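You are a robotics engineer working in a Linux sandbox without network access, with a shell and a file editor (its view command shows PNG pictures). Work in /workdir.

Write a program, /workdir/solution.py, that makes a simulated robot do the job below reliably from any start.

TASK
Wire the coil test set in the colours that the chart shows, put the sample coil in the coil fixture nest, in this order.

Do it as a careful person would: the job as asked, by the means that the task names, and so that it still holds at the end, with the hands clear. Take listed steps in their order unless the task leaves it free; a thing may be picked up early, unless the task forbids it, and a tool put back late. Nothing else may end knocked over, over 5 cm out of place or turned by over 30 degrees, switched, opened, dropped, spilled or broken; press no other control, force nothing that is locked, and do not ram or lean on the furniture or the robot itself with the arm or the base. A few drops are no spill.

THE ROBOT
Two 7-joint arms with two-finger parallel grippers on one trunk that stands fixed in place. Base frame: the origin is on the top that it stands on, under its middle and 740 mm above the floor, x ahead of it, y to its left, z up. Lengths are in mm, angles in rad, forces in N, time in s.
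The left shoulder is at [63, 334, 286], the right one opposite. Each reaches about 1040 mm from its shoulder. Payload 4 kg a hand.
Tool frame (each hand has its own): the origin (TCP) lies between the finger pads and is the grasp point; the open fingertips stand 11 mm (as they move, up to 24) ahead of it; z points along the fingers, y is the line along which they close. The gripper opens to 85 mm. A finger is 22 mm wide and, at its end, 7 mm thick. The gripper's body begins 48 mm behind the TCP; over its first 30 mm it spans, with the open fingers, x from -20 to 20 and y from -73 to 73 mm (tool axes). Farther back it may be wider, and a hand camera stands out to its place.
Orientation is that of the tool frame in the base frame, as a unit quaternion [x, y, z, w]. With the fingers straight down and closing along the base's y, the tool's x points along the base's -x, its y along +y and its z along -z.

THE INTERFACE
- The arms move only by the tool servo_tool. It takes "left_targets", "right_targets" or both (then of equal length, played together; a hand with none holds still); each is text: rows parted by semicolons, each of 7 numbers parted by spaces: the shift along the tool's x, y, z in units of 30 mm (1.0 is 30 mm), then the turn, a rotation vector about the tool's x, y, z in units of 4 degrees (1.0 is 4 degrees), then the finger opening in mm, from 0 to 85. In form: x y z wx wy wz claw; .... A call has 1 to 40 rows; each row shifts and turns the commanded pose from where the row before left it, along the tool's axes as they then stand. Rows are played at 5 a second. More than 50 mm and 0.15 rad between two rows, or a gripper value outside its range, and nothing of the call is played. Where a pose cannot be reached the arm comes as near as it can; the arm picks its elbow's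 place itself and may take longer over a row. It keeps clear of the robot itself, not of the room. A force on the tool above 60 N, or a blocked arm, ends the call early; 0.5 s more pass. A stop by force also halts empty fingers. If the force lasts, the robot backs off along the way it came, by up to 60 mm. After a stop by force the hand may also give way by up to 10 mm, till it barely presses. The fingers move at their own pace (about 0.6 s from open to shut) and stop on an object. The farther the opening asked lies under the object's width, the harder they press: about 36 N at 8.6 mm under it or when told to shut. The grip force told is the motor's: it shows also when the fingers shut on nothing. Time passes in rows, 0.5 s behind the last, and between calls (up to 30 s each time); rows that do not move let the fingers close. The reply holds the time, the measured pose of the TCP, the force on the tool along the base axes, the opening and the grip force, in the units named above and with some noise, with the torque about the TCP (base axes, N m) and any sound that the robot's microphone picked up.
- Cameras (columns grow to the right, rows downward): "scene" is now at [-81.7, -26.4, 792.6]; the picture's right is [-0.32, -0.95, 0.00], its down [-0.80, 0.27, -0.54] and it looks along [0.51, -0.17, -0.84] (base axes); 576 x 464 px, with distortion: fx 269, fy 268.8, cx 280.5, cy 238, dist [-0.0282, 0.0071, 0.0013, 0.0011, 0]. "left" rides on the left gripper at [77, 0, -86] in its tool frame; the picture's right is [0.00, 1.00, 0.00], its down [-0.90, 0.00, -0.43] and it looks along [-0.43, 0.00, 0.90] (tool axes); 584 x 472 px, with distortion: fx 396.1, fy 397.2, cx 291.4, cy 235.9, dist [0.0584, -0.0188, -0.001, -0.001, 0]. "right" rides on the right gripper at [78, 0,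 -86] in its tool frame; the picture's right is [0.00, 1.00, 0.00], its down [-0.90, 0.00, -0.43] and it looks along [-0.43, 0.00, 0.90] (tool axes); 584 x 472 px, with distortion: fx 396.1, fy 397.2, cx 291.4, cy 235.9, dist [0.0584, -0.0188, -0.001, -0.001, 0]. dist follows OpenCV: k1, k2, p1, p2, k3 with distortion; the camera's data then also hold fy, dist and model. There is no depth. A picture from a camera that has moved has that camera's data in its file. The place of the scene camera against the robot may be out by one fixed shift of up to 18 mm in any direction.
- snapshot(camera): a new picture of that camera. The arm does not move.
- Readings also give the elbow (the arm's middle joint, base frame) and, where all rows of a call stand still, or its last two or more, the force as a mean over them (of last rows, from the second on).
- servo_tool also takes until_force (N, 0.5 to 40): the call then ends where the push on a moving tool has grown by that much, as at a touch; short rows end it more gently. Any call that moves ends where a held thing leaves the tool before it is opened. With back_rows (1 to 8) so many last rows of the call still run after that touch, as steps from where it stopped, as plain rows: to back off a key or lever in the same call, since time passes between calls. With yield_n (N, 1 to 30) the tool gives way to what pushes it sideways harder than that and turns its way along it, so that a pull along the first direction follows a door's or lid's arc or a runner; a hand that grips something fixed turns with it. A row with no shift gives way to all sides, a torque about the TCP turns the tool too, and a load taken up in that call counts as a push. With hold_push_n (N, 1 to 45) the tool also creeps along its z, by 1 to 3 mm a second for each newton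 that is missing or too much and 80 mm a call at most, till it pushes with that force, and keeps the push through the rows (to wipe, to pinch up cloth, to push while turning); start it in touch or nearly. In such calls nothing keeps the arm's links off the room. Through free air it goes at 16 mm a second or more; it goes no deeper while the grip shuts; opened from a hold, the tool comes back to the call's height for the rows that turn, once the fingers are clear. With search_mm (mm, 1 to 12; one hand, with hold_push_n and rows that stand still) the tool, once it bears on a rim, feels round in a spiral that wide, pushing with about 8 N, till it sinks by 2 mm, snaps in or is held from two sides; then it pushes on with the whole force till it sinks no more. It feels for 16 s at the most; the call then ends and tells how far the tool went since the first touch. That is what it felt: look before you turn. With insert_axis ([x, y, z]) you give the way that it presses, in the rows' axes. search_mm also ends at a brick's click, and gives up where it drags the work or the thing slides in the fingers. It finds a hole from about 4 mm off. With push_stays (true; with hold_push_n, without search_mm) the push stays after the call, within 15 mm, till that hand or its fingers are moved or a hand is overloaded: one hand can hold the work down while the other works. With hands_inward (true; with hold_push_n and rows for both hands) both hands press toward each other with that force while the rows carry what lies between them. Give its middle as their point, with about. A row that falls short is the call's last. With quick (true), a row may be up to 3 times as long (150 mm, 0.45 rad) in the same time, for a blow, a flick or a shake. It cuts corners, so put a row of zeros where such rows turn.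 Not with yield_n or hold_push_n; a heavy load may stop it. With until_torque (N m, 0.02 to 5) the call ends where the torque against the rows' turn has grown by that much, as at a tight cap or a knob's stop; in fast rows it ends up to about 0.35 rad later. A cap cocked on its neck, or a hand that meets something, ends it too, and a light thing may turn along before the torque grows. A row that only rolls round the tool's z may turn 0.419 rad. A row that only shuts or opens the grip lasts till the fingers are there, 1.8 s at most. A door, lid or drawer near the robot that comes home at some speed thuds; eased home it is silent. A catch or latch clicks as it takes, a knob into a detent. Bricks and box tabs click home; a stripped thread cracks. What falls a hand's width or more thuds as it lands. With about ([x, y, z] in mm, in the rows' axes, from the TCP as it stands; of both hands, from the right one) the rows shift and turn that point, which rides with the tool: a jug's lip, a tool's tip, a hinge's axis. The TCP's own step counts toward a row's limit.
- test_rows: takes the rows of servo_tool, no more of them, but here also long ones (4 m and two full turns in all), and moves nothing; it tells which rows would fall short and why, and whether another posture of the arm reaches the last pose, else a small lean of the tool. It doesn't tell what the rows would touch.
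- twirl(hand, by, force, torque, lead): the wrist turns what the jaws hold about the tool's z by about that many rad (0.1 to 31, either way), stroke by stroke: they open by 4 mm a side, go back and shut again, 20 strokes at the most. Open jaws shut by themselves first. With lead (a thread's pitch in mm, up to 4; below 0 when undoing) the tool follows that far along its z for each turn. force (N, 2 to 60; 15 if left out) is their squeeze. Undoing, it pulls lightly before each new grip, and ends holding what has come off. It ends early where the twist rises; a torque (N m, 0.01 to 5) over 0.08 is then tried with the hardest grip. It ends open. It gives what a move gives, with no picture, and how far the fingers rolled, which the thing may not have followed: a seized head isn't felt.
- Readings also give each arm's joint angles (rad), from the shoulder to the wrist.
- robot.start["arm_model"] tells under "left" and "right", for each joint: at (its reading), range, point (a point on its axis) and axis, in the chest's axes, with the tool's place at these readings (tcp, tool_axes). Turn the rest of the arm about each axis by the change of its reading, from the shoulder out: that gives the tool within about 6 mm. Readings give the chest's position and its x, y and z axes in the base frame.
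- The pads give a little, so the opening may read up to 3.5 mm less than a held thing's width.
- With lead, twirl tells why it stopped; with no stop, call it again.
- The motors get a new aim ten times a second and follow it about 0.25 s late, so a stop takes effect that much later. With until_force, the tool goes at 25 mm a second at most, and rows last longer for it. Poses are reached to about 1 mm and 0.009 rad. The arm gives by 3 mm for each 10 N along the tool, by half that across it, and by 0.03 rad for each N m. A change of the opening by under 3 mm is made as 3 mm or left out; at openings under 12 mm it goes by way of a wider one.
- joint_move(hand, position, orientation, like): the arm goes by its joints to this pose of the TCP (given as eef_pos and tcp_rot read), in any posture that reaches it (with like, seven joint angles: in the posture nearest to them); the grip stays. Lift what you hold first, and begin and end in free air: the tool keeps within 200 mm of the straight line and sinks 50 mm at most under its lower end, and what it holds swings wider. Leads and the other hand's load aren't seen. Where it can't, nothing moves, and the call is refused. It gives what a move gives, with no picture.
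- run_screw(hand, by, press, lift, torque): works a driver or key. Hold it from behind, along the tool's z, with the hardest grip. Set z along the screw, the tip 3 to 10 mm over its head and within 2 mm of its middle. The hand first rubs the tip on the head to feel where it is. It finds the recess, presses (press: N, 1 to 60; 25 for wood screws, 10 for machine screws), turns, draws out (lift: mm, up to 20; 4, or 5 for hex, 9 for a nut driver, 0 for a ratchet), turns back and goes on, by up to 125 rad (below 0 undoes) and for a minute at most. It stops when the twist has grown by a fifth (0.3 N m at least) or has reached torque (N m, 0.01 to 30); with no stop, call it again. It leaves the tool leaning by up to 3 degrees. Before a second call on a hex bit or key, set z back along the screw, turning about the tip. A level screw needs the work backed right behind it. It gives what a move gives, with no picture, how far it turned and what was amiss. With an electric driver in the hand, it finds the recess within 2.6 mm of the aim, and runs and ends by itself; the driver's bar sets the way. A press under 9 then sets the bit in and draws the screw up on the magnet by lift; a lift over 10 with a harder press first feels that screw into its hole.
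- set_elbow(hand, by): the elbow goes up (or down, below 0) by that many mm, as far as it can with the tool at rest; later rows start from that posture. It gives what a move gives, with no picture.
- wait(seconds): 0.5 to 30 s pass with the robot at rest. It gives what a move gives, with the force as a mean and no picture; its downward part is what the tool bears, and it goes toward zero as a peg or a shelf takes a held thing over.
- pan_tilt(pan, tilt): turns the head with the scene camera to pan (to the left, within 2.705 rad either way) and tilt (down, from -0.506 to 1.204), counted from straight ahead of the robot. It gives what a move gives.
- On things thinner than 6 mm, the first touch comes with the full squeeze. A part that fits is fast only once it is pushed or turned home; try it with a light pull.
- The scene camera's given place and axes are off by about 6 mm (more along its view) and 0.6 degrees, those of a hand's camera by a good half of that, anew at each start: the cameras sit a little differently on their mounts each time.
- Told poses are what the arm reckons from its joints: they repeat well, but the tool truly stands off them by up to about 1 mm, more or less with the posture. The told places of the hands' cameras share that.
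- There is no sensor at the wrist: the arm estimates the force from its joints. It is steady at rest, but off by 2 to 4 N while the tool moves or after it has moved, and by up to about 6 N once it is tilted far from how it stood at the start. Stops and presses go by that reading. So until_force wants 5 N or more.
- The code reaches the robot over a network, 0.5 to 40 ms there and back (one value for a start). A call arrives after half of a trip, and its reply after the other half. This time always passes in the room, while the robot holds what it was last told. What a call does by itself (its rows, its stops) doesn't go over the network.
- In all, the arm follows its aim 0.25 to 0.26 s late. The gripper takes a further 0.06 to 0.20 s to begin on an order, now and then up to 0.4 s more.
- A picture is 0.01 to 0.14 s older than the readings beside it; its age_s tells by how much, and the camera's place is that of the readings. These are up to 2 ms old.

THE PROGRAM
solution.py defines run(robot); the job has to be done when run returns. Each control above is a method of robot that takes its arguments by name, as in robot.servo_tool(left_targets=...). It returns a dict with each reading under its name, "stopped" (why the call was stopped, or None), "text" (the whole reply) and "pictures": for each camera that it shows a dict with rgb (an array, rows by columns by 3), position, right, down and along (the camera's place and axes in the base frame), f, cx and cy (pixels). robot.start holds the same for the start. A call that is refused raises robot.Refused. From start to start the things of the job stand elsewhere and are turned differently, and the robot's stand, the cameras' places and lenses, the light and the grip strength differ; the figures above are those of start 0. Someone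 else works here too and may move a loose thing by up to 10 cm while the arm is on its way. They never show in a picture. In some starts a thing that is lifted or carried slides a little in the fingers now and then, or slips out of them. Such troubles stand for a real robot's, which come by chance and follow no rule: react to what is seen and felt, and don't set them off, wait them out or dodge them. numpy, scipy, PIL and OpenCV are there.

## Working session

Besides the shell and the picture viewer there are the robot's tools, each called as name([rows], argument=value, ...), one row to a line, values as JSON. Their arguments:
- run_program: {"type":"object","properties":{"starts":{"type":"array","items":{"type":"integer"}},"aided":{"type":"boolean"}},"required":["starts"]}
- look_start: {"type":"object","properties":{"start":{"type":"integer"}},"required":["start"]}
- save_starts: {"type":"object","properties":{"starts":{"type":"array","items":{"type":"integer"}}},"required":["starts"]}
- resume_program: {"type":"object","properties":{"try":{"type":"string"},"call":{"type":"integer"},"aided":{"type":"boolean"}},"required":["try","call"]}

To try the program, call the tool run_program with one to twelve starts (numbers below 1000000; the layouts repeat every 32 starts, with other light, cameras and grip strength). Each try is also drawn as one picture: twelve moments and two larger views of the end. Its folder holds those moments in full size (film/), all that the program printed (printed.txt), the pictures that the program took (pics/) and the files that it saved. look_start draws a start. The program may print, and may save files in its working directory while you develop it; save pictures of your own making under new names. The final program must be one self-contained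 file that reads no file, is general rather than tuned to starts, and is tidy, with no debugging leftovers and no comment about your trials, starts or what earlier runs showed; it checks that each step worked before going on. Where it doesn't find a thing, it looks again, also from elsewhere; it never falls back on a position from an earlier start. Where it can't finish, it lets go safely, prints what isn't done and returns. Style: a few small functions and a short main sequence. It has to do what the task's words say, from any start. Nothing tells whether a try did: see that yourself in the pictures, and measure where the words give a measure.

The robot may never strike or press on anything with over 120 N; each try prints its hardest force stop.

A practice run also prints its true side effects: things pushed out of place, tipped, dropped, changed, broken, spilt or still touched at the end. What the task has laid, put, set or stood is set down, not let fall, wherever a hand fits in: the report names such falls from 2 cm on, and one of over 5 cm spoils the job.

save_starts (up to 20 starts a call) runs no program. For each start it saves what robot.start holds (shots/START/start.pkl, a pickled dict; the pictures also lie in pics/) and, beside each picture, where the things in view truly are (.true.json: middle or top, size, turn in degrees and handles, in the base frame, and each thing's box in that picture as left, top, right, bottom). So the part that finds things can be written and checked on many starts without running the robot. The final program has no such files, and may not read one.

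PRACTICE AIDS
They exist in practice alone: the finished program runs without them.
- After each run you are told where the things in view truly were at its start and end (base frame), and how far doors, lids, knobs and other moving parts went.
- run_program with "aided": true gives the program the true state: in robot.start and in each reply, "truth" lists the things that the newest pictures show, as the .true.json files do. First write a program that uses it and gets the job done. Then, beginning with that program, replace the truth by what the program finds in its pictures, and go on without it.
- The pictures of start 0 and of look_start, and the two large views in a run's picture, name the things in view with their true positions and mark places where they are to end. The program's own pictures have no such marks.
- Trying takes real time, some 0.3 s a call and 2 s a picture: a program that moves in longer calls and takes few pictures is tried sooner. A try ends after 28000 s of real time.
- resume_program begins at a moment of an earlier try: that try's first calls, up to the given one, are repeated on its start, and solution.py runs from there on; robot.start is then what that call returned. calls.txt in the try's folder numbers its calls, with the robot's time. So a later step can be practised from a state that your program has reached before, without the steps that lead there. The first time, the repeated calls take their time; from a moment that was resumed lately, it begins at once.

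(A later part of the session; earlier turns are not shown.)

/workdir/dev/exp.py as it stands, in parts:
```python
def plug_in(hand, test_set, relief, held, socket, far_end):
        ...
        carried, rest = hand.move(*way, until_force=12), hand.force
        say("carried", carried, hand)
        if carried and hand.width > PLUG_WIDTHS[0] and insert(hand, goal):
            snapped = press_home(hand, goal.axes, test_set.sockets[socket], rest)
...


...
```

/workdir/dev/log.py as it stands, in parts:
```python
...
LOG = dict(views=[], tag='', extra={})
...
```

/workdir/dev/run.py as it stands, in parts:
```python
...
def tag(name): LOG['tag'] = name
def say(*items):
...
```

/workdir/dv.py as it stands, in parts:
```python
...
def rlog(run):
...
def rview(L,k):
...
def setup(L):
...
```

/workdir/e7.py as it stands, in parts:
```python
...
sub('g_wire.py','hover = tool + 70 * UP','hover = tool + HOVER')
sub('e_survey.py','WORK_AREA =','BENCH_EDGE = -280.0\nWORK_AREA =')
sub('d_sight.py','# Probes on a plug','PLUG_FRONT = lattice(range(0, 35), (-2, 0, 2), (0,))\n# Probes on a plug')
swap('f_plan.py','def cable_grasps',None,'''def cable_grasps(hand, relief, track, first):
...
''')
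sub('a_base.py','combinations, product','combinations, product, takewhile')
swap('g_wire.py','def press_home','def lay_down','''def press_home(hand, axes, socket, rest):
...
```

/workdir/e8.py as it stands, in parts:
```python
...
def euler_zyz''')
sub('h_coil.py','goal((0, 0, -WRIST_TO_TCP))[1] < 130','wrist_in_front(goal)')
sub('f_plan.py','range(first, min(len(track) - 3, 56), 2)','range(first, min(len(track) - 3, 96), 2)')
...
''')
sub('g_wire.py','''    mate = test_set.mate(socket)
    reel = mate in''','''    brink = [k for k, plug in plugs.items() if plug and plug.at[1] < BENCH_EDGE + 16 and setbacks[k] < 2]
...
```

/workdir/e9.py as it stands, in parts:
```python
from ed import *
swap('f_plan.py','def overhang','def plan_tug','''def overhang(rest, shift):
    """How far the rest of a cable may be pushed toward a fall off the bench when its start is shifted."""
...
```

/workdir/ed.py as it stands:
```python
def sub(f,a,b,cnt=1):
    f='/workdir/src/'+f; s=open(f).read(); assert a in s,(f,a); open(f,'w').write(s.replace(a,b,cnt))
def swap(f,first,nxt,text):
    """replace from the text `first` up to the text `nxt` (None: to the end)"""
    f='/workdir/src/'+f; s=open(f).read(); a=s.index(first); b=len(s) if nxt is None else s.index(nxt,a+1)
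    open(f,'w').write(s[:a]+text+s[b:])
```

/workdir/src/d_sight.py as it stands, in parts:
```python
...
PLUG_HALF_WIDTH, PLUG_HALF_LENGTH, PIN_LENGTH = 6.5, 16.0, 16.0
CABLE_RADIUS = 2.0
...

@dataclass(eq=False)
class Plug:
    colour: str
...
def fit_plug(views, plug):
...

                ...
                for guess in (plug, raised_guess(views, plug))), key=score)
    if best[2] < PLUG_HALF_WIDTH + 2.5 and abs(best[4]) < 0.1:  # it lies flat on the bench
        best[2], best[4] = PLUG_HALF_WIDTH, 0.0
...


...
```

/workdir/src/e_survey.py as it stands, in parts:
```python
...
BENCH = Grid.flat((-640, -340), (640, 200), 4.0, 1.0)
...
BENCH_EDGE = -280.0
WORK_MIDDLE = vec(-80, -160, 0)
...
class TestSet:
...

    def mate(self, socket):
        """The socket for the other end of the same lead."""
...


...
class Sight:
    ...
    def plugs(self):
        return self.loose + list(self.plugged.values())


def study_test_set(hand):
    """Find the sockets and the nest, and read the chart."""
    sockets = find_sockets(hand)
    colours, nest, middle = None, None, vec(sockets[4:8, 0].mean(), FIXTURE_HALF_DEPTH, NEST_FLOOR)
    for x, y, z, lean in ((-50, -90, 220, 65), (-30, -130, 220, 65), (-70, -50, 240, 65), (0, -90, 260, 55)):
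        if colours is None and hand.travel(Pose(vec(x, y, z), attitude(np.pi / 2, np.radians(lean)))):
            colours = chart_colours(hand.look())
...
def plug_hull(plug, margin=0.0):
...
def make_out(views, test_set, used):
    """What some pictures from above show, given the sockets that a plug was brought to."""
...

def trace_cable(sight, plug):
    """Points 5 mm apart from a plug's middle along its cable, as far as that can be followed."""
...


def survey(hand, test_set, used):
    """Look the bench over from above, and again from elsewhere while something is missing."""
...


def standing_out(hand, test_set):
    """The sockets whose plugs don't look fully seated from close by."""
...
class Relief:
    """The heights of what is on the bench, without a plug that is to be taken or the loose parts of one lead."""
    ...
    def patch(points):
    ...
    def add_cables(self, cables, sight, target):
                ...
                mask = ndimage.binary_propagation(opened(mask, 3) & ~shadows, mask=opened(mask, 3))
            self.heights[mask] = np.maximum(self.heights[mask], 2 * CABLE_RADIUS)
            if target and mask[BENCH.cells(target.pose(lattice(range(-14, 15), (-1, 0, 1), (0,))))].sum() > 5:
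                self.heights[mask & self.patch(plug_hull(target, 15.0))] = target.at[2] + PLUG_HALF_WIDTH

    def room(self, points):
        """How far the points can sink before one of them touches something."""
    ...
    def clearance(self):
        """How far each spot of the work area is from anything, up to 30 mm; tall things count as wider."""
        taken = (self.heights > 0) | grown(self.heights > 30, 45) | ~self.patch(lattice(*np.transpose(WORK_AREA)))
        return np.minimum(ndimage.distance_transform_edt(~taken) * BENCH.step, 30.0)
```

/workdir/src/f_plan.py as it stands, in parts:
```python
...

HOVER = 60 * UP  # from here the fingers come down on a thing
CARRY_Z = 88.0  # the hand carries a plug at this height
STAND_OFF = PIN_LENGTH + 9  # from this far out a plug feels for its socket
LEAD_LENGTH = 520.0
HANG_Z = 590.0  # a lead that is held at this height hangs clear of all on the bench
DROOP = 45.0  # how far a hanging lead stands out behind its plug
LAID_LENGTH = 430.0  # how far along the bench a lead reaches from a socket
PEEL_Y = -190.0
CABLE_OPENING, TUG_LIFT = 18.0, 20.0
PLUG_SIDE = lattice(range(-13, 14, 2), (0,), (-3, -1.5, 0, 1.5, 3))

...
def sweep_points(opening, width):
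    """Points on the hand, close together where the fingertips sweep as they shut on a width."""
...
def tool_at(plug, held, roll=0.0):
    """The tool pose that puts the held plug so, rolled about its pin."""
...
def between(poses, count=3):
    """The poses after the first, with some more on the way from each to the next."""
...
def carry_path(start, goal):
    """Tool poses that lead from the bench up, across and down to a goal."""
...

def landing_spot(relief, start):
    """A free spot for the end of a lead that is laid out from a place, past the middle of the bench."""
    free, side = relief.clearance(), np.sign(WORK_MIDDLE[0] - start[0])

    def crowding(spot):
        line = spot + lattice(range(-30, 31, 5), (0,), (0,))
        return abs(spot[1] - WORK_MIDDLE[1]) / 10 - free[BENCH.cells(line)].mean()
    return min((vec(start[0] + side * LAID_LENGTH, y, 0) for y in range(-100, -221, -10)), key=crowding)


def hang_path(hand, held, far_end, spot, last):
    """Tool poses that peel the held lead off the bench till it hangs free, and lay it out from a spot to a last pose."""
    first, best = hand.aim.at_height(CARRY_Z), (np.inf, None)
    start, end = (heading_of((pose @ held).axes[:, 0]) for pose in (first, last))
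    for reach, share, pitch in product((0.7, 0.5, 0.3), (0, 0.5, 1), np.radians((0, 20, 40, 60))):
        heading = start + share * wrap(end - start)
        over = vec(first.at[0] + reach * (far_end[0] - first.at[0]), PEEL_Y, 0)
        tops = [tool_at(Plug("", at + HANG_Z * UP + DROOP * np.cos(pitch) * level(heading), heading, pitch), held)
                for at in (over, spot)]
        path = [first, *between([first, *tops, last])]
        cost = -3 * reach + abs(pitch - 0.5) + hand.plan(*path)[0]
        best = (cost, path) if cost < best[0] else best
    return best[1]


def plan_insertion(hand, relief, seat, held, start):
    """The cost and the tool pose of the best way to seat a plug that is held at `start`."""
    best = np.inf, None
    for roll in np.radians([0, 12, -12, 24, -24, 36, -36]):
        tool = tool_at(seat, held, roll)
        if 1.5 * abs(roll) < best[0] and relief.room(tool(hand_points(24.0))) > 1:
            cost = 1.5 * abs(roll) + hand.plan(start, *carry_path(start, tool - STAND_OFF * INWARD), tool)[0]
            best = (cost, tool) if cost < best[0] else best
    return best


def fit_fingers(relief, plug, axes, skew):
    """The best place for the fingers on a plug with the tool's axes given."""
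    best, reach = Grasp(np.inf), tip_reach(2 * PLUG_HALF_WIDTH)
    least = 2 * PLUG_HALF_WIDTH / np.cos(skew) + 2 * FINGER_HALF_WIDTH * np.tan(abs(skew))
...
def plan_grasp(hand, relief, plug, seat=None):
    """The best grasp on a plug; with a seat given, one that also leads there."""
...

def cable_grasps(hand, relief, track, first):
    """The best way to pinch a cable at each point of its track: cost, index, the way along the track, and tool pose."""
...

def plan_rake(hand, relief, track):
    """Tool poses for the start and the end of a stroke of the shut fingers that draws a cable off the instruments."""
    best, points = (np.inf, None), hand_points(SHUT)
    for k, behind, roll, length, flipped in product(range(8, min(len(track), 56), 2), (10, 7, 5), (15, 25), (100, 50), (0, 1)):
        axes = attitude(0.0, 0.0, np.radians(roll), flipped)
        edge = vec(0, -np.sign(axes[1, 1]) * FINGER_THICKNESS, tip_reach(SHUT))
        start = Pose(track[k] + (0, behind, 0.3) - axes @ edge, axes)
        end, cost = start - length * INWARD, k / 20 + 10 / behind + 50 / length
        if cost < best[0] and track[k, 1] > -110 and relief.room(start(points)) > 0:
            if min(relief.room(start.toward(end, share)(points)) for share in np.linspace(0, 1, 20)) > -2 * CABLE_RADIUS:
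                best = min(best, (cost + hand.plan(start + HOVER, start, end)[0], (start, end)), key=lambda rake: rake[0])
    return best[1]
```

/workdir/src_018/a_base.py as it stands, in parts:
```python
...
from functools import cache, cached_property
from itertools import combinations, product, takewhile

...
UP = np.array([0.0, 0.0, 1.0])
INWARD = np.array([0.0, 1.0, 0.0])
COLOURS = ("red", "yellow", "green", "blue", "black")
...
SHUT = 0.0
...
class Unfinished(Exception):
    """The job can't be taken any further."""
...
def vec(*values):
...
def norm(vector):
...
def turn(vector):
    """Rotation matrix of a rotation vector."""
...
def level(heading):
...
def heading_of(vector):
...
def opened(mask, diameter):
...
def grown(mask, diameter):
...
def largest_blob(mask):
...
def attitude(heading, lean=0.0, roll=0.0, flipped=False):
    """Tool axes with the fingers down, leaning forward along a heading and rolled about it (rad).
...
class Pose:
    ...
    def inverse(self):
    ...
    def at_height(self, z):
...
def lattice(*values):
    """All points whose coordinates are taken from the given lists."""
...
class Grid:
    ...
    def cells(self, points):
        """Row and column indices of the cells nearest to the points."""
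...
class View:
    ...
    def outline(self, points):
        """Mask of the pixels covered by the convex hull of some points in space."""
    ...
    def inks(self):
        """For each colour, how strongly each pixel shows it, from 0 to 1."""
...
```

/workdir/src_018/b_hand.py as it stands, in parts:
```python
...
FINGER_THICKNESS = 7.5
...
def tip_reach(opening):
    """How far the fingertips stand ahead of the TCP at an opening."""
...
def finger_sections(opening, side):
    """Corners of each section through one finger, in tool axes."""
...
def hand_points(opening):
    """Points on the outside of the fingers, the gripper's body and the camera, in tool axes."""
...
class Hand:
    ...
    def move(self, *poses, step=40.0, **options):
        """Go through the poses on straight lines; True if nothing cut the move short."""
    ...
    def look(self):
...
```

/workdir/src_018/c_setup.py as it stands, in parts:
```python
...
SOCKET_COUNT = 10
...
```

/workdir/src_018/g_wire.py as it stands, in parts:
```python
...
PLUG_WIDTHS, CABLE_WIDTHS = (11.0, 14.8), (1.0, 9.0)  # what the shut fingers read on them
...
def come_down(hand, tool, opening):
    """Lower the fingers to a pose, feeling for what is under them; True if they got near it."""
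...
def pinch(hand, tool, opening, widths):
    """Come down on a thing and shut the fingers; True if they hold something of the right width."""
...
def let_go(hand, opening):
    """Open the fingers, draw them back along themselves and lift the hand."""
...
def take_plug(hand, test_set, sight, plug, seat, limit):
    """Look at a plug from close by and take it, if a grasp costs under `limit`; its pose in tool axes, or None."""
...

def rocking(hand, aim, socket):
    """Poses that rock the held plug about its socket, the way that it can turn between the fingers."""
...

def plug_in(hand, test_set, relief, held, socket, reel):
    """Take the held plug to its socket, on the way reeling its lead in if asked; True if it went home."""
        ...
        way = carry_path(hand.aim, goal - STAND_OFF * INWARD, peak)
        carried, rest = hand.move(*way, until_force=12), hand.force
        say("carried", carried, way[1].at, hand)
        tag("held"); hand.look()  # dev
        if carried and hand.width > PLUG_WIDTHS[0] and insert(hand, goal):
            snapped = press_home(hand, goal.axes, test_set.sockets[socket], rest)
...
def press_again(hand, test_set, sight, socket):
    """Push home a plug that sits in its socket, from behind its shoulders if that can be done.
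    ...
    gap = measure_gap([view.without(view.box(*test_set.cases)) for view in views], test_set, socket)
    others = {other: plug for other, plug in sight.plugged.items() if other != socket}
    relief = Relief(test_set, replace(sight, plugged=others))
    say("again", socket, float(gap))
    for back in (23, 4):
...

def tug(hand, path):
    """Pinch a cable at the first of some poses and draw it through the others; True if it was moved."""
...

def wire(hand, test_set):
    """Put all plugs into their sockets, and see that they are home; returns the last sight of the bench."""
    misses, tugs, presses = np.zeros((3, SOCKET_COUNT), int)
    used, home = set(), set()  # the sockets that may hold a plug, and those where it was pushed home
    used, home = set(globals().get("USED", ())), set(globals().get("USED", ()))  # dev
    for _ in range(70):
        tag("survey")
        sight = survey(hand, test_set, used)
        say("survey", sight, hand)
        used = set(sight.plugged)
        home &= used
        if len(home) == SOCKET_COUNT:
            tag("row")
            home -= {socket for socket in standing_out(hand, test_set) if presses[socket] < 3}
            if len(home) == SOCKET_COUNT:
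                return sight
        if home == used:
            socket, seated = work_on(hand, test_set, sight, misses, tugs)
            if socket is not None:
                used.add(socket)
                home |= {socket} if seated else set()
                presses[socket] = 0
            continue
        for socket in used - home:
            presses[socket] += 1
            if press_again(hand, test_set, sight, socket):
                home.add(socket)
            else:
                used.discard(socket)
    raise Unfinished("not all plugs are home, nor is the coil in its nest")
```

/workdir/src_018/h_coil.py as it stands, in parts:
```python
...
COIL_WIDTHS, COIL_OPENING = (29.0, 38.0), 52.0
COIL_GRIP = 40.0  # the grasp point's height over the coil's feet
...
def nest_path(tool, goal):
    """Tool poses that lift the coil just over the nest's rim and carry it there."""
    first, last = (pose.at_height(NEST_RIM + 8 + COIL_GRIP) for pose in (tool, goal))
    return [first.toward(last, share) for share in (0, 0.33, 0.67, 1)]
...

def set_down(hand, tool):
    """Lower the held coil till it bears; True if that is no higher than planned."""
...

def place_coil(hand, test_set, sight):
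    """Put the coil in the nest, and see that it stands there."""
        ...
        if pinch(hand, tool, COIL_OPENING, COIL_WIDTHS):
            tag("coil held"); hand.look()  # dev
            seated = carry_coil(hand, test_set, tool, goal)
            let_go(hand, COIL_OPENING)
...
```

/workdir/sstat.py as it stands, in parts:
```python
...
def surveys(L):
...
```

```bash
cd /workdir && cat > t.py <<'E'
from ed import *
sub('d_sight.py','PLUG_HALF_WIDTH + 2.5 and','PLUG_HALF_WIDTH + 3.2 and')
sub('a_base.py','combinations, product','combinations, permutations, product')

# ---- survey
swap('e_survey.py','    def mate(self','@dataclass\nclass Sight','''    def pair(self, colour):
        """The two sockets of a lead, the one farther from the middle first."""
        return sorted((k for k, wanted in enumerate(self.colours) if wanted == colour),
                      key=lambda k: -abs(self.sockets[k, 0] - WORK_MIDDLE[0]))

    def under_loops(self, colours, point):
        """Whether a point is inside or under the loop that one of some leads makes once it is wired."""
        spans = (np.sort(self.sockets[self.pair(colour), 0]) for colour in colours)
        return any(left - 25 < point[0] < right + 25 and point[1] > (right - left) / 3 - 300 for left, right in spans)


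''')
sub('e_survey.py','''        return self.loose + list(self.plugged.values())
''','''        return self.loose + list(self.plugged.values())

    def with_ends_in(self, count):
        """The colours of the leads that have so many plugs in sockets."""
        return [colour for colour in COLOURS if sum(plug.colour == colour for plug in self.plugged.values()) == count]

    def unplugged(self, plug):
        return replace(self, plugged={socket: other for socket, other in self.plugged.items() if other is not plug})
''')
swap('e_survey.py','def trace_cable','def survey','''def cable_ink(sight, colour):
    return cv2.GaussianBlur(np.float32(grown(sight.cables[colour], 3)), (0, 0), 1.5)


def trace_cable(sight, plug):
    """Points 5 mm apart from a plug's middle along its cable, as far as that can be followed."""
    ink, heading = cable_ink(sight, plug.colour), plug.heading + np.pi
    track = list(plug.pose(lattice(range(0, -26, -5), (0,), (0,))))
    kinks, bends = lattice(np.linspace(-0.3, 0.3, 13), np.linspace(-0.15, 0.15, 9)).T[..., None]
    turns = kinks + bends * np.arange(8)
    while len(track) < 105:
        arcs = track[-1] + np.cumsum(5 * np.stack([np.cos(heading + turns), np.sin(heading + turns), 0 * turns], -1), 1)
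        scores = ink[BENCH.cells(arcs)].mean(-1) - (kinks ** 2 + 4 * bends ** 2)[:, 0]
        best = np.argmax(scores)
        if scores[best] < 0.2:
            break
        track.append(arcs[best, 0])
        heading += turns[best, 0]
    return np.array(track) * (1, 1, 0)


def cable_tracks(sight, colour):
    """The course of a loose lead from each end; where no plug is seen, as found from its straightest piece."""
    tracks = [trace_cable(sight, plug) for plug in sight.loose if plug.colour == colour]
    points = BENCH.points()[sight.cables[colour]][::20]
    points = points[(np.abs(points[:, 0]) < 400) & (points[:, 1] > BENCH_EDGE + 10) & (points[:, 1] < -10)]
    if tracks or not len(points):
        return tracks
    headings = np.radians(range(0, 180, 5))
    pieces = points[:, None, None] + [np.outer(range(-50, 51, 5), level(heading)) for heading in headings]
    scores = cable_ink(sight, colour)[BENCH.cells(pieces)].mean(-1)
    point, way = np.unravel_index(np.argmax(scores), scores.shape)
    back, forth = (trace_cable(sight, Plug(colour, points[point], headings[way] + half)) for half in (0, np.pi))
    return [np.vstack([first[::-1], second[1:]]) for first, second in ((back, forth), (forth, back))]


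''')
sub('e_survey.py','''            self.heights[mask] = np.maximum(self.heights[mask], 2 * CABLE_RADIUS)
            if target and mask[BENCH.cells(target.pose(lattice(range(-14, 15), (-1, 0, 1), (0,))))].sum() > 5:
                self.heights[mask & self.patch(plug_hull(target, 15.0))] = target.at[2] + PLUG_HALF_WIDTH
''','''            points = BENCH.point(*np.nonzero(mask))
            heights = np.full(len(points), 2 * CABLE_RADIUS)
            for plug in sight.plugged.values():  # a cable sinks slowly from its socket
                if plug.colour == colour:
                    heights = np.maximum(heights, plug.at[2] + 8 - norm((points - plug.at)[:, :2]) / 5)
            if target:
                over = mask[BENCH.cells(target.pose(lattice(range(-14, 15), (-1, 0, 1), (0,))))].sum() > 5
                near = self.patch(plug_hull(target, 15.0))[mask]
                heights = np.maximum(heights, near * (target.at[2] + (PLUG_HALF_WIDTH if over else -5)))
            self.heights[mask] = np.maximum(self.heights[mask], heights)
''')
sub('e_survey.py','grown(self.heights > 30, 45)','grown(self.heights > 35, 65)')

# ---- plans
swap('f_plan.py','HOVER =','PLUG_SIDE','''HOVER = 60 * UP  # from here the fingers come down on a thing
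CARRY_Z = 88.0  # the hand carries a plug at this height
STAND_OFF = PIN_LENGTH + 9  # from this far out a plug feels for its socket
HANG_Z = 590.0  # a lead that is held at this height hangs clear of all on the bench
DROOP = 45.0  # how far a hanging lead stands out behind its plug
LAID_LENGTH = 410.0  # how far along the bench a lead reaches from a socket
PEEL_Y = -190.0  # leads are lifted this far from the instruments
CABLE_OPENING = 18.0
THREADING_COST = 2.5  # for taking hold of a lead inside another's loop
''')
swap('f_plan.py','def landing_spot','def plan_insertion','''def landing_spot(relief, start):
    """A free spot for the end of a lead that is laid out from a place, past the middle of the bench."""
    free, side = relief.clearance(), np.sign(WORK_MIDDLE[0] - start[0])

    def crowding(spot):
        line = spot + side * lattice(range(-70, 31, 5), (0,), (0,))
        return abs(spot[1] - WORK_MIDDLE[1]) / 8 - free[BENCH.cells(line)].mean()
    return min((vec(start[0] + side * LAID_LENGTH, y, 0) for y in range(-90, -201, -10)), key=crowding)


def lift_places(start, far_end, threaded):
    """Where to lift a lead to, the best first: over its far part, or straight up where that is through a loop."""
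    return [vec(start[0] + share * (far_end[0] - start[0]), PEEL_Y, 0)
            for share in ((0.0, 0.1, 0.2) if threaded else (0.7, 0.5, 0.3))]


def hanging_poses(hand, held, places, low):
    """The best tool poses, with their costs, in which the held lead hangs over a place and that lead to a low pose."""
    ways, turns = [], np.radians(lattice((0, 45, -45, 90, -90, 135, -135), (0, 20, 40, 60)))
    for (rank, place), (turned, pitch) in product(enumerate(places), turns):
        heading = heading_of((low @ held).axes[:, 0]) + turned
        pose = tool_at(Plug("", place + HANG_Z * UP + DROOP * np.cos(pitch) * level(heading), heading, pitch), held)
        ways.append((0.7 * rank + abs(pitch - 0.5) + 0.3 * abs(turned) + hand.plan(low, *between([low, pose]))[0], pose))
    return sorted(ways, key=lambda way: way[0])[:14]


def hang_path(hand, held, first, places, spot, last):
    """Tool poses that lift the held lead till it hangs free over a spot, from where it can be laid out to a last pose."""
    best = np.inf, None
    for (rise, lifted), (fall, moved) in product(hanging_poses(hand, held, places, first),
                                                 hanging_poses(hand, held, [spot], last)):
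        if rise + fall < best[0]:
            path = [first, *between([first, lifted, moved])]
            cost = rise + fall + hand.plan(*path, *between([moved, last]))[0]
            best = (cost, path) if cost < best[0] else best
    return best[1]


''')
swap('f_plan.py','def cable_grasps','def plan_rake','''def cable_grasps(hand, relief, track):
    """The best way to pinch a cable at each point of its track: cost, index, tool pose, and the cable in tool axes."""
    for k in range(10, min(len(track) - 3, 60), 2):
        heading, ways = heading_of(track[k - 2] - track[k + 2]), []
        for lean, roll, flipped in product((0, 20, -20, 40, -40), (0, 20, -20), (False, True)):
            axes = attitude(heading, np.radians(lean), np.radians(roll), flipped)
            tips = np.vstack([finger_sections(2 * CABLE_RADIUS, side)[0] for side in (-1, 1)]) @ axes.T
            lowest = tips[tips[:, 2] < tips[:, 2].min() + 4].mean(0)
            tool = Pose(track[k] - (lowest[0], lowest[1], tips[:, 2].min() - 0.3), axes)
            if track[k, 1] > BENCH_EDGE and relief.room(tool(sweep_points(CABLE_OPENING, 8.0))) > -1.5:
                ways.append((k / 15 + abs(lean) / 40 + abs(roll) / 15 + hand.plan(tool + HOVER, tool)[0], tool))
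        cost, tool = min(ways, key=lambda way: way[0], default=(np.inf, None))
        if cost < np.inf:
            yield cost, k, tool, tool.inverse() @ Plug("", track[k] + CABLE_RADIUS * UP, heading).pose


def plan_hoist(hand, test_set, sight, colour, skip):
    """Tool poses that pinch a lead by its cable, lift it free and lay it along the middle of the bench, or None.

    So many of the best places to pinch it are passed over as `skip` says.
    """
    relief, wired = Relief(test_set, sight, without=colour), sight.with_ends_in(2)
    ways = [(cost + THREADING_COST * test_set.under_loops(wired, track[k]), k, tool, held, track)
            for track in cable_tracks(sight, colour) for cost, k, tool, held in cable_grasps(hand, relief, track)]
    for _, k, tool, held, track in sorted(ways, key=lambda way: way[0])[min(skip, len(ways) // 2):][:15]:
        side = 1 if (tool @ held).axes[0, 0] > 0 else -1
        end = WORK_MIDDLE[0] + side * max(300 - 5 * k, 50)
        spot = landing_spot(relief, vec(end, 0, 0))
        last = tool_at(Plug("", vec(end, spot[1], 12), heading_of((side, 0))), held)
        places = lift_places(track[k], track[-1], test_set.under_loops(wired, track[k]))
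        path = hang_path(hand, held, tool.at_height(CARRY_Z), places, spot, last.at_height(CARRY_Z))
        if path and hand.plan(last)[0] < np.inf and relief.room(last(hand_points(CABLE_OPENING))) > 0:
            return tool, path, [last.at_height(CARRY_Z), last]
    return None


''')
swap('f_plan.py','def plan_rake',None,'''def plan_rake(hand, relief, track):
    """Tool poses for the start and the end of a stroke of the shut fingers that draws a cable off the instruments."""
    best, points = (np.inf, None), hand_points(SHUT)
    for k, behind, roll, length, flipped in product(range(8, len(track) - 8, 2), (10, 7, 5), (15, 25), (100, 50), (0, 1)):
        axes = attitude(0.0, 0.0, np.radians(roll), flipped)
        edge = vec(0, -np.sign(axes[1, 1]) * FINGER_THICKNESS, tip_reach(SHUT))
        start = Pose(track[k] + (0, behind, 0.3) - axes @ edge, axes)
        end, cost = start - length * INWARD, k / 20 + 10 / behind + 50 / length
        if cost < best[0] and track[k, 1] > -110 and relief.room(start(points)) > 0:
            if min(relief.room(pose(points)) for pose in between([start, end], 20)) > -2 * CABLE_RADIUS:
                best = min(best, (cost + hand.plan(start + HOVER, start, end)[0], (start, end)), key=lambda rake: rake[0])
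    return best[1]
''')

# ---- handling
sub('g_wire.py','def rocking(','''def unplug(hand, relief, plug, seat):
    """Pull a plug out of its socket, with a grasp that leads to a seat; its pose in tool axes, or None."""
    grasp = plan_grasp(hand, relief, plug, seat)
    say("unplug", plug, grasp, hand)
    if grasp.cost == np.inf or not pinch(hand, grasp.tool, grasp.opening, PLUG_WIDTHS):
        return None
    hand.move(hand.aim - 45 * INWARD, step=4)
    say("unplugged", hand)
    return grasp.held


def hang_free(hand, path):
    """Lift the held lead along a path; where it catches on something, go back. True if it hangs free."""
    if hand.move(*path, until_force=10):
        return True
    passed = np.argmin([norm(pose.at - hand.aim.at) for pose in path])
    say("caught", hand.aim.at, hand)
    hand.move(*path[:max(passed, 1)][::-1], step=20)
    return False


def rocking(''')
swap('g_wire.py','def plug_in','        carried, rest','''def plug_in(hand, test_set, relief, held, socket, places):
    """Take the held plug to its socket; True if it went home.

    With places to lift it to, the whole lead is first taken up and laid out on top of the others.
    """
    _, goal = plan_insertion(hand, relief, test_set.seat(socket), held, hand.aim)
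    way = goal and carry_path(hand.aim, goal - STAND_OFF * INWARD)
    if way and places:
        spot = landing_spot(relief, test_set.sockets[socket])
        path = hang_path(hand, held, way[0], places, spot, way[-3])
        say("hang", spot, path and path[3].at)
        if path:
            way = way[-3:] if hang_free(hand, path) else None
    if way:
''')
sub('g_wire.py','say("carried", carried, way[1].at, hand)\n        tag("held"); hand.look()  # dev\n','say("carried", carried, hand)\n')
sub('g_wire.py','''    others = {other: plug for other, plug in sight.plugged.items() if other != socket}
    relief = Relief(test_set, replace(sight, plugged=others))
''','''    relief = Relief(test_set, sight.unplugged(sight.plugged[socket]))
''')
swap('g_wire.py','def tug(','def wire(','''def hoist(hand, tool, path, descent):
    """Pinch a cable, lift its lead free and lay it down again."""
    say("hoist", tool.at, path[3].at, descent[-1].at)
    if pinch(hand, tool, CABLE_OPENING, CABLE_WIDTHS):
        if not (hang_free(hand, path) and hand.move(*descent, until_force=9)):
            hand.move(hand.aim.at_height(descent[-1].at[2]), until_force=9)
        let_go(hand, CABLE_OPENING)


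def rake(hand, start, end):
    """Make a stroke over the bench with the shut fingers."""
    say("rake", start.at, end.at)
    if come_down(hand, start, SHUT):
        hand.move(end, until_force=12)
    let_go(hand, SHUT)


def lay_out_anew(hand, test_set, sight, colour, restarts):
    """Move a loose lead whose plugs can't be taken by its cable; off the instruments first, where it lies against them."""
    plan = plan_hoist(hand, test_set, sight, colour, 2 * restarts)
    if plan:
        return hoist(hand, *plan)
    strokes = (plan_rake(hand, Relief(test_set, sight, without=colour), track) for track in cable_tracks(sight, colour))
    stroke = next(filter(None, strokes), None)
    if stroke:
        rake(hand, *stroke)


# ---------------------------------------------------------------- wiring

RESTART_COST = 3.5  # a grasp that costs more than this is worse than laying the lead out anew
MOST_RESTARTS = 6


@dataclass(eq=False)
class Job:
    """A plug to be taken to a socket. A restart lays a lead out anew: from its seated plug, or else by its cable."""
    cost: float
    colour: str
    plug: Plug
    socket: int
    restart: bool = False


def restarts_of(colour, setbacks):
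    return sum(job.restart and job.colour == colour for job in setbacks)


def lead_jobs(hand, test_set, sight, colour, setbacks):
    """The ways to get on with one lead, given the jobs that were restarts or failed."""
    restarts, pair = restarts_of(colour, setbacks), test_set.pair(colour)
    seated = next((sight.plugged[socket] for socket in pair if socket in sight.plugged), None)
    jobs = [Job(RESTART_COST + 1.5 * restarts, colour, seated, pair[restarts % 2], restart=True)]
    socket = next(socket for socket in pair if socket not in sight.plugged)
    failed = list(takewhile(lambda job: not job.restart, [job for job in setbacks[::-1] if job.colour == colour]))
    for plug in sight.loose:
        if plug.colour == colour:
            cost = plan_grasp(hand, Relief(test_set, sight, plug), plug, test_set.seat(socket)).cost
            jobs.append(Job(cost + sum(1.8 for job in failed if norm(job.plug.at - plug.at) < 150), colour, plug, socket))
    return jobs


def urgency(sight, colour):
    """How much it matters to take a lead early: it lies where seated plugs will shut it in, or near the bench's edge."""
    lanes = [plug.at[1] for plug in sight.loose if plug.colour == colour] or [0.0]
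    return np.clip(max(lanes) / 120 + 0.9, 0, 0.8) + (min(lanes) < BENCH_EDGE + 22)


def next_job(hand, test_set, sight, setbacks):
    """Finish a lead that is begun; else begin one so that the loops will shut in as few plugs as can be."""
    wired, begun = sight.with_ends_in(2), sight.with_ends_in(1)
    jobs = {colour: lead_jobs(hand, test_set, sight, colour, setbacks) for colour in begun or sight.with_ends_in(0)}

    def cost(job, earlier):
        if job.restart or begun:
            return job.cost
        return job.cost * 0.75 ** len(earlier) + THREADING_COST * test_set.under_loops([*wired, *earlier], job.plug.at)

    def trouble(order):
        return sum(min(cost(job, order[:k]) for job in jobs[colour]) + k * urgency(sight, colour)
                   for k, colour in enumerate(order))
    say("costs", {c[:3]: [round(float(job.cost), 1) for job in jobs[c][1:]] for c in jobs}, [c[:3] for c in min(permutations(jobs), key=trouble)])
    return min(jobs[min(permutations(jobs), key=trouble)[0]], key=lambda job: cost(job, ()))


def do_job(hand, test_set, sight, job, restarts):
    """Returns whether a plug was taken to the job's socket, and whether it went home."""
    if job.plug is None:
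        lay_out_anew(hand, test_set, sight, job.colour, restarts)
        return False, False
    ends = [plug.at for plug in sight.loose if plug.colour == job.colour and plug is not job.plug]
    far_end = ends[0] if ends else trace_cable(sight, job.plug)[-1]
    sight, seat = sight.unplugged(job.plug), test_set.seat(job.socket)
    relief = Relief(test_set, sight, without=job.colour)
    if job.restart:
        held, places = unplug(hand, relief, job.plug, seat), lift_places(job.plug.at, far_end, False)
    else:
        held = take_plug(hand, test_set, sight, job.plug, seat, RESTART_COST + 1.5 * restarts + 1)
        threaded = test_set.under_loops(sight.with_ends_in(2), job.plug.at)
        places = lift_places(job.plug.at, far_end, threaded) if job.colour in sight.with_ends_in(0) else None
        say("threaded", threaded)
    return held is not None, held is not None and plug_in(hand, test_set, relief, held, job.socket, places)


''')
swap('g_wire.py','def wire(',None,'''def wire(hand, test_set):
    """Put all plugs into their sockets, and see that they are home; returns the last sight of the bench."""
    setbacks, presses = [], np.zeros(SOCKET_COUNT, int)
    used, home = set(), set()  # the sockets that may hold a plug, and those where it was pushed home
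    used, home = set(globals().get("USED", ())), set(globals().get("USED", ()))  # dev
    for _ in range(60):
        tag("survey")
        sight = survey(hand, test_set, used)
        say("survey", sight, hand)
        used = set(sight.plugged)
        home &= used
        if len(home) == SOCKET_COUNT:
            tag("row")
            home -= {socket for socket in standing_out(hand, test_set) if presses[socket] < 3}
            if len(home) == SOCKET_COUNT:
                return sight
        if home != used:
            presses[list(used - home)] += 1
            used = home = home | {socket for socket in used - home if press_again(hand, test_set, sight, socket)}
            continue
        job = next_job(hand, test_set, sight, setbacks)
        restarts = restarts_of(job.colour, setbacks)
        say("job", job.socket, job.plug, float(job.cost), "RESTART " + job.colour if job.restart else "")
        if restarts > MOST_RESTARTS:
            break
        taken, seated = do_job(hand, test_set, sight, job, restarts)
        setbacks += [job] if job.restart or not seated else []
        if taken:
            used, presses[job.socket] = used | {job.socket}, 0
            home = home | {job.socket} if seated else home - {job.socket}
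    raise Unfinished(f"{SOCKET_COUNT - len(home)} plugs aren't in their sockets, nor is the coil in its nest")
''')

# ---- coil
sub('h_coil.py','lift the coil just over','lift the coil well over')
sub('h_coil.py','NEST_RIM + 8 + COIL_GRIP','NEST_RIM + 22 + COIL_GRIP')
swap('h_coil.py','def set_down','def place_coil','''def winding_in_hand(hand):
    """Where the hand's picture shows the winding of the coil between the fingers (pixels)."""
    view = hand.look()
    near = view.outline(hand.pose(lattice((-24, 24), (-17, 17), (-15, 50))))
    pixels = np.argwhere(largest_blob(opened(near & (view.inks["yellow"] > 0.5), 21)))
    return pixels.mean(0) if len(pixels) else np.zeros(2)


def set_down(hand, tool):
    """Lower the held coil till it bears; True if that is no higher than planned."""
    if hand.move(tool + 16 * UP, until_force=8):
        hand.aim = hand.pose
        hand.move(tool - 10 * UP, step=3, until_force=6)
    say("lowered", hand.pose.at - tool.at, hand)
    hand.move(hand.pose)
    return hand.pose.at[2] < tool.at[2] + 3


def carry_coil(hand, test_set, tool, goal):
    """Take the held coil to the nest; where it slides in the fingers or won't go down, put it back where it stood."""
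    way, winding = nest_path(tool, goal), winding_in_hand(hand)
    for x, y, angle in NEST_TRIES if hand.move(*way, until_force=12) else ():
        now = winding_in_hand(hand)  # dev
        say("winding", winding, now)
        if norm(winding_in_hand(hand) - winding) > 6:
            break
        if set_down(hand, Pose(test_set.nest + (x, y, 0), turn(np.radians(angle) * UP)) @ (goal - test_set.nest)):
            return True
    if hand.width > COIL_WIDTHS[0]:
        hand.move(hand.aim.at_height(way[0].at[2]), way[0], until_force=12)
        set_down(hand, tool)
    return False


''')
sub('h_coil.py','            tag("coil held"); hand.look()  # dev\n','            tag("coil held")\n')
E
python3 t.py && ./build.sh dev/log.py dev/run.py && python3 undef.py; cat > t2.py <<'E'
from sstat import *
class Fake:
    pass
for run in sys.argv[1:]:
    L=rlog(run); H,T=setup(L); a,b,_,used=next(surveys(L)); sight=make_out([rview(L,k) for k in range(a,b)],T,used)
    t=time.time(); job=next_job(H,T,sight,[]); print(run,LOG['said'][-1],'%.1fs'%(time.time()-t)); out=[]
    for plug in sight.loose:
        socket=T.pair(plug.colour)[0]
        other=next(p for p in sight.loose if p.colour==plug.colour and p is not plug)
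        R=Relief(T,sight,plug); g=plan_grasp(H,R,plug,T.seat(socket))
        if g.tool is None: continue
        H.aim=g.tool; R=Relief(T,sight,without=plug.colour); _,goal=plan_insertion(H,R,T.seat(socket),g.held,H.aim); way=carry_path(H.aim,goal-STAND_OFF*INWARD)
        spot=landing_spot(R,T.sockets[socket])
        for th in (False,True):
            p=hang_path(H,g.held,way[0],lift_places(plug.at,other.at,th),spot,way[-3])
            out.append('%.1f'%H.plan(*p)[0] if p else 'NONE(%s %d %s)'%(plug.colour,plug.at[0],th))
    print('   ',' '.join(out))
    print('    hoist',[(lambda p:p and p[0].at[:2].round().tolist())(plan_hoist(H,T,sight,c,0)) for c in COLOURS[::2]])
E
time python3 t2.py 018_start59 018_start68 018_start94 018_start60 018_start79 017_start52
```

```text
unused []
018_start59 v0 costs {'red': [1.7, 0.9], 'yel': [2.8, 1.6], 'gre': [0.1, 0.1], 'blu': [inf, 0.0], 'bla': [1.7, 1.3]} ['yel', 'blu', 'gre', 'bla', 'red'] 2.3s
    0.6 NONE(yellow -447 True) 0.6 0.6 0.0 0.0 0.0 0.5 0.0 0.0 0.0 0.0 0.1 0.2 0.1 0.1 0.0 0.0
    hoist [[160.0, -230.0], [233.0, -151.0], [214.0, -194.0]]
018_start68 v0 costs {'red': [1.3, 0.3], 'yel': [0.2, inf], 'gre': [0.3, 0.6], 'blu': [1.9, 0.9], 'bla': [1.6, inf]} ['yel', 'blu', 'gre', 'bla', 'red'] 2.4s
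    0.0 0.0 0.8 0.8 0.1 0.5 0.0 0.0 0.0 0.0 0.0 0.0 0.0 0.3 0.2 0.5
    hoist [[14.0, -205.0], [-271.0, -155.0], [253.0, -74.0]]
018_start94 v0 costs {'red': [0.6, inf], 'yel': [0.1, 1.6], 'gre': [2.0, 0.6], 'blu': [inf, 1.5], 'bla': [0.6, 1.6]} ['yel', 'red', 'gre', 'blu', 'bla'] 2.5s
    0.5 0.5 0.0 0.1 0.6 0.6 0.5 0.5 0.0 0.0 0.0 0.0 0.1 0.2 0.1 0.2
    hoist [[-381.0, -161.0], [167.0, -117.0], [-206.0, -204.0]]
018_start60 v0 costs {'red': [1.0, inf], 'yel': [1.2, 0.2], 'gre': [0.2, 0.0], 'blu': [1.5, 0.5], 'bla': [2.8, 1.3]} ['yel', 'blu', 'gre', 'red', 'bla'] 1.5s
    0.2 0.2 0.4 1.0 0.1 0.3 0.0 0.4 0.0 0.0 0.9 0.9 0.0 0.0 0.0 0.0 0.0 0.0
    hoist [[-171.0, -238.0], [218.0, -118.0], [120.0, -220.0]]
018_start79 v0 costs {'red': [2.3, 1.0], 'yel': [0.9, 0.0], 'gre': [1.8, 0.0], 'blu': [2.5, inf], 'bla': [2.0, 1.3]} ['bla', 'gre', 'yel', 'blu', 'red'] 2.3s
    NONE(yellow -291 False) NONE(yellow -291 True) 0.6 NONE(blue -421 True) 0.1 0.3 NONE(yellow 228 False) NONE(yellow 228 True) 0.6 0.7 0.3 1.1 0.0 0.0 0.2 0.2 0.0 0.0
    hoist [[274.0, -174.0], [78.0, -108.0], [49.0, -185.0]]
017_start52 v0 costs {'red': [inf, 1.0], 'yel': [0.7, 0.4], 'gre': [inf, 0.0], 'blu': [0.2, 3.8], 'bla': [inf, 2.7]} ['red', 'bla', 'gre', 'yel', 'blu'] 3.1s
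    0.0 0.3 NONE(yellow -285 False) NONE(yellow -285 True) NONE(yellow 241 False) NONE(yellow 241 True) 0.0 0.0 0.1 0.1 0.0 0.1 0.1 0.0
    hoist [[-41.0, -51.0], [195.0, -114.0], [-339.0, -101.0]]
real	1m11.825s
user	1m11.028s
sys	0m1.082s
```

```bash
cd /workdir && cat > t.py <<'E'
from ed import *
sub('f_plan.py','''    best = np.inf, None
    for (rise, lifted), (fall, moved) in product(hanging_poses(hand, held, places, first),
                                                 hanging_poses(hand, held, [spot], last)):''','''    best, nearer = (np.inf, None), np.sign(last.at[0] - spot[0]) * lattice((0, 50, 100, 150), (0,), (0,))
    for (rise, lifted), (fall, moved) in product(hanging_poses(hand, held, places, first),
                                                 hanging_poses(hand, held, spot + nearer, last)):''')
sub('f_plan.py','(0.0, 0.1, 0.2) if threaded','(0.0, 0.1, 0.2, 0.3) if threaded')
E
python3 t.py && ./build.sh dev/log.py dev/run.py && python3 undef.py; sed -i "s/'%.1f'%H.plan(\*p)\[0\] if p/'%.1f%s'%(H.plan(*p)[0],(lambda d:'[%d]'%d if abs(d)>70 else '')(p[-1].at[0]-spot[0])) if p/; /hoist/d" t2.py; python3 t2.py 018_start79 017_start52 018_start59 018_start61 018_start63 018_start64 018_start65 018_start74 018_start82 018_start89 017_start42 017_start45 017_start46 017_start48 017_start50 017_start53 017_start54 017_start55 017_start56 017_start58 017_start66 | grep -v costs
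```

```text
unused []
    0.5[167] 0.6[167] 0.6 1.2 0.1 0.3 0.4[169] 0.4[169] 0.6 0.7 0.3 0.5 0.0 0.0 0.2 0.2 0.0 0.0
    0.0 0.3 0.8[167] 0.8[167] 0.4[166] 0.4[166] 0.0 0.0 0.1 0.1 0.0 0.1 0.1 0.0
    0.6 1.0 0.6 0.6 0.0 0.0 0.0 0.5 0.0 0.0 0.0 0.0 0.1 0.2 0.1 0.1 0.0 0.0
    0.1 0.5 0.2 0.2 0.0 0.0 0.1 0.3 0.0 0.0 0.5 0.7 0.0 0.0 0.1 0.7 0.1 0.1 0.2 0.2
    0.0 0.0 0.5 0.8 0.0 0.0 0.2 0.2 0.1 0.1 0.0 0.0 0.3 0.5 0.0 0.0
    0.0 0.2 0.0 0.1 0.0 0.3 0.0 0.0 0.0 0.0 0.6 0.8 0.0 0.0 0.0 0.0 0.0 0.0
    0.1 0.1 0.0 0.0 0.0 0.0 0.5 0.5 0.1 0.2 0.0 0.0 0.6 0.6 0.0 0.0 0.2 0.3 0.1 0.3
    0.2 0.3 0.6 0.5 0.0 0.2 0.0 0.0 0.0 0.0 0.3 0.3 0.5 0.5 0.3 0.0 0.0 0.0 0.0 0.0
    0.0 0.0 0.1 0.1 0.1 0.4 0.2 0.3 0.0 0.0 0.7 0.9 0.1 0.1 0.1 0.1 0.0 0.0
    0.0 0.0 0.0 0.0 0.0 0.0 0.0 0.0 0.0 0.1 0.3 0.3 0.0 0.0 0.2 0.3 0.1 0.3 0.0 0.3
    0.2 0.3 0.8 0.8 0.0 0.2 0.0 0.0 0.0 0.0 0.3 0.3 0.2 0.0 0.5 0.5 0.0 0.0
    0.1 0.2 0.2 0.2 0.1 0.2 0.0 0.1 0.0 0.0 0.1 0.1 0.0 0.0 0.0 0.0 0.5 0.6 0.0 0.0
    0.6 0.6 0.2 0.5 0.3 0.3 0.1 0.1 0.0 0.0 0.0 0.1 0.4 0.4 0.0 0.0 0.0 0.0 0.0 0.0
    0.1 0.1 0.2 0.5 0.3 0.3 0.0 0.3 0.7 0.8 0.1 0.1 0.0 0.0 0.0 0.1 0.1 0.1 0.1 0.0
    0.1 0.3 0.2[161] 0.2[161] 0.1 0.1 0.0 0.0 0.2 0.3 0.1 0.1 0.6 0.9 0.1 0.1 0.0 0.0
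    0.2 0.4 0.2 0.4 0.2 0.4 0.0 0.0 0.0 0.0 0.0 0.0 0.6 0.8 0.1 0.1 0.0 0.0
    0.6[167] 0.6[167] 0.0 0.2 0.0 0.4 0.2 0.1 0.0 0.0 0.6[120] 0.6[120] 0.0 0.0 0.0 0.0 0.9 0.9 0.0 0.0
    0.0 0.3 0.3 0.6 0.1 0.5 0.0 0.0 0.0 0.0 0.0 0.0 0.3 0.5 0.0 0.0 0.6 0.6 0.0 0.0
    0.5 0.5 0.3[167] 0.3[167] 0.1 0.1 0.0 0.0 0.5[120] 0.5[120] 0.0 0.0 0.3 0.9 0.1 0.1 0.0 0.0
    0.4 0.2 0.1 0.1 0.0 0.0 0.0 0.2 0.3 0.3 0.0 0.1 0.0 0.0 0.0 0.0 0.0 0.0
    0.3 0.4 0.2 0.4 0.0 0.4 0.1 0.4 0.0 0.1 0.0 0.0 0.1 0.1 0.0 0.0 0.0 0.1
```

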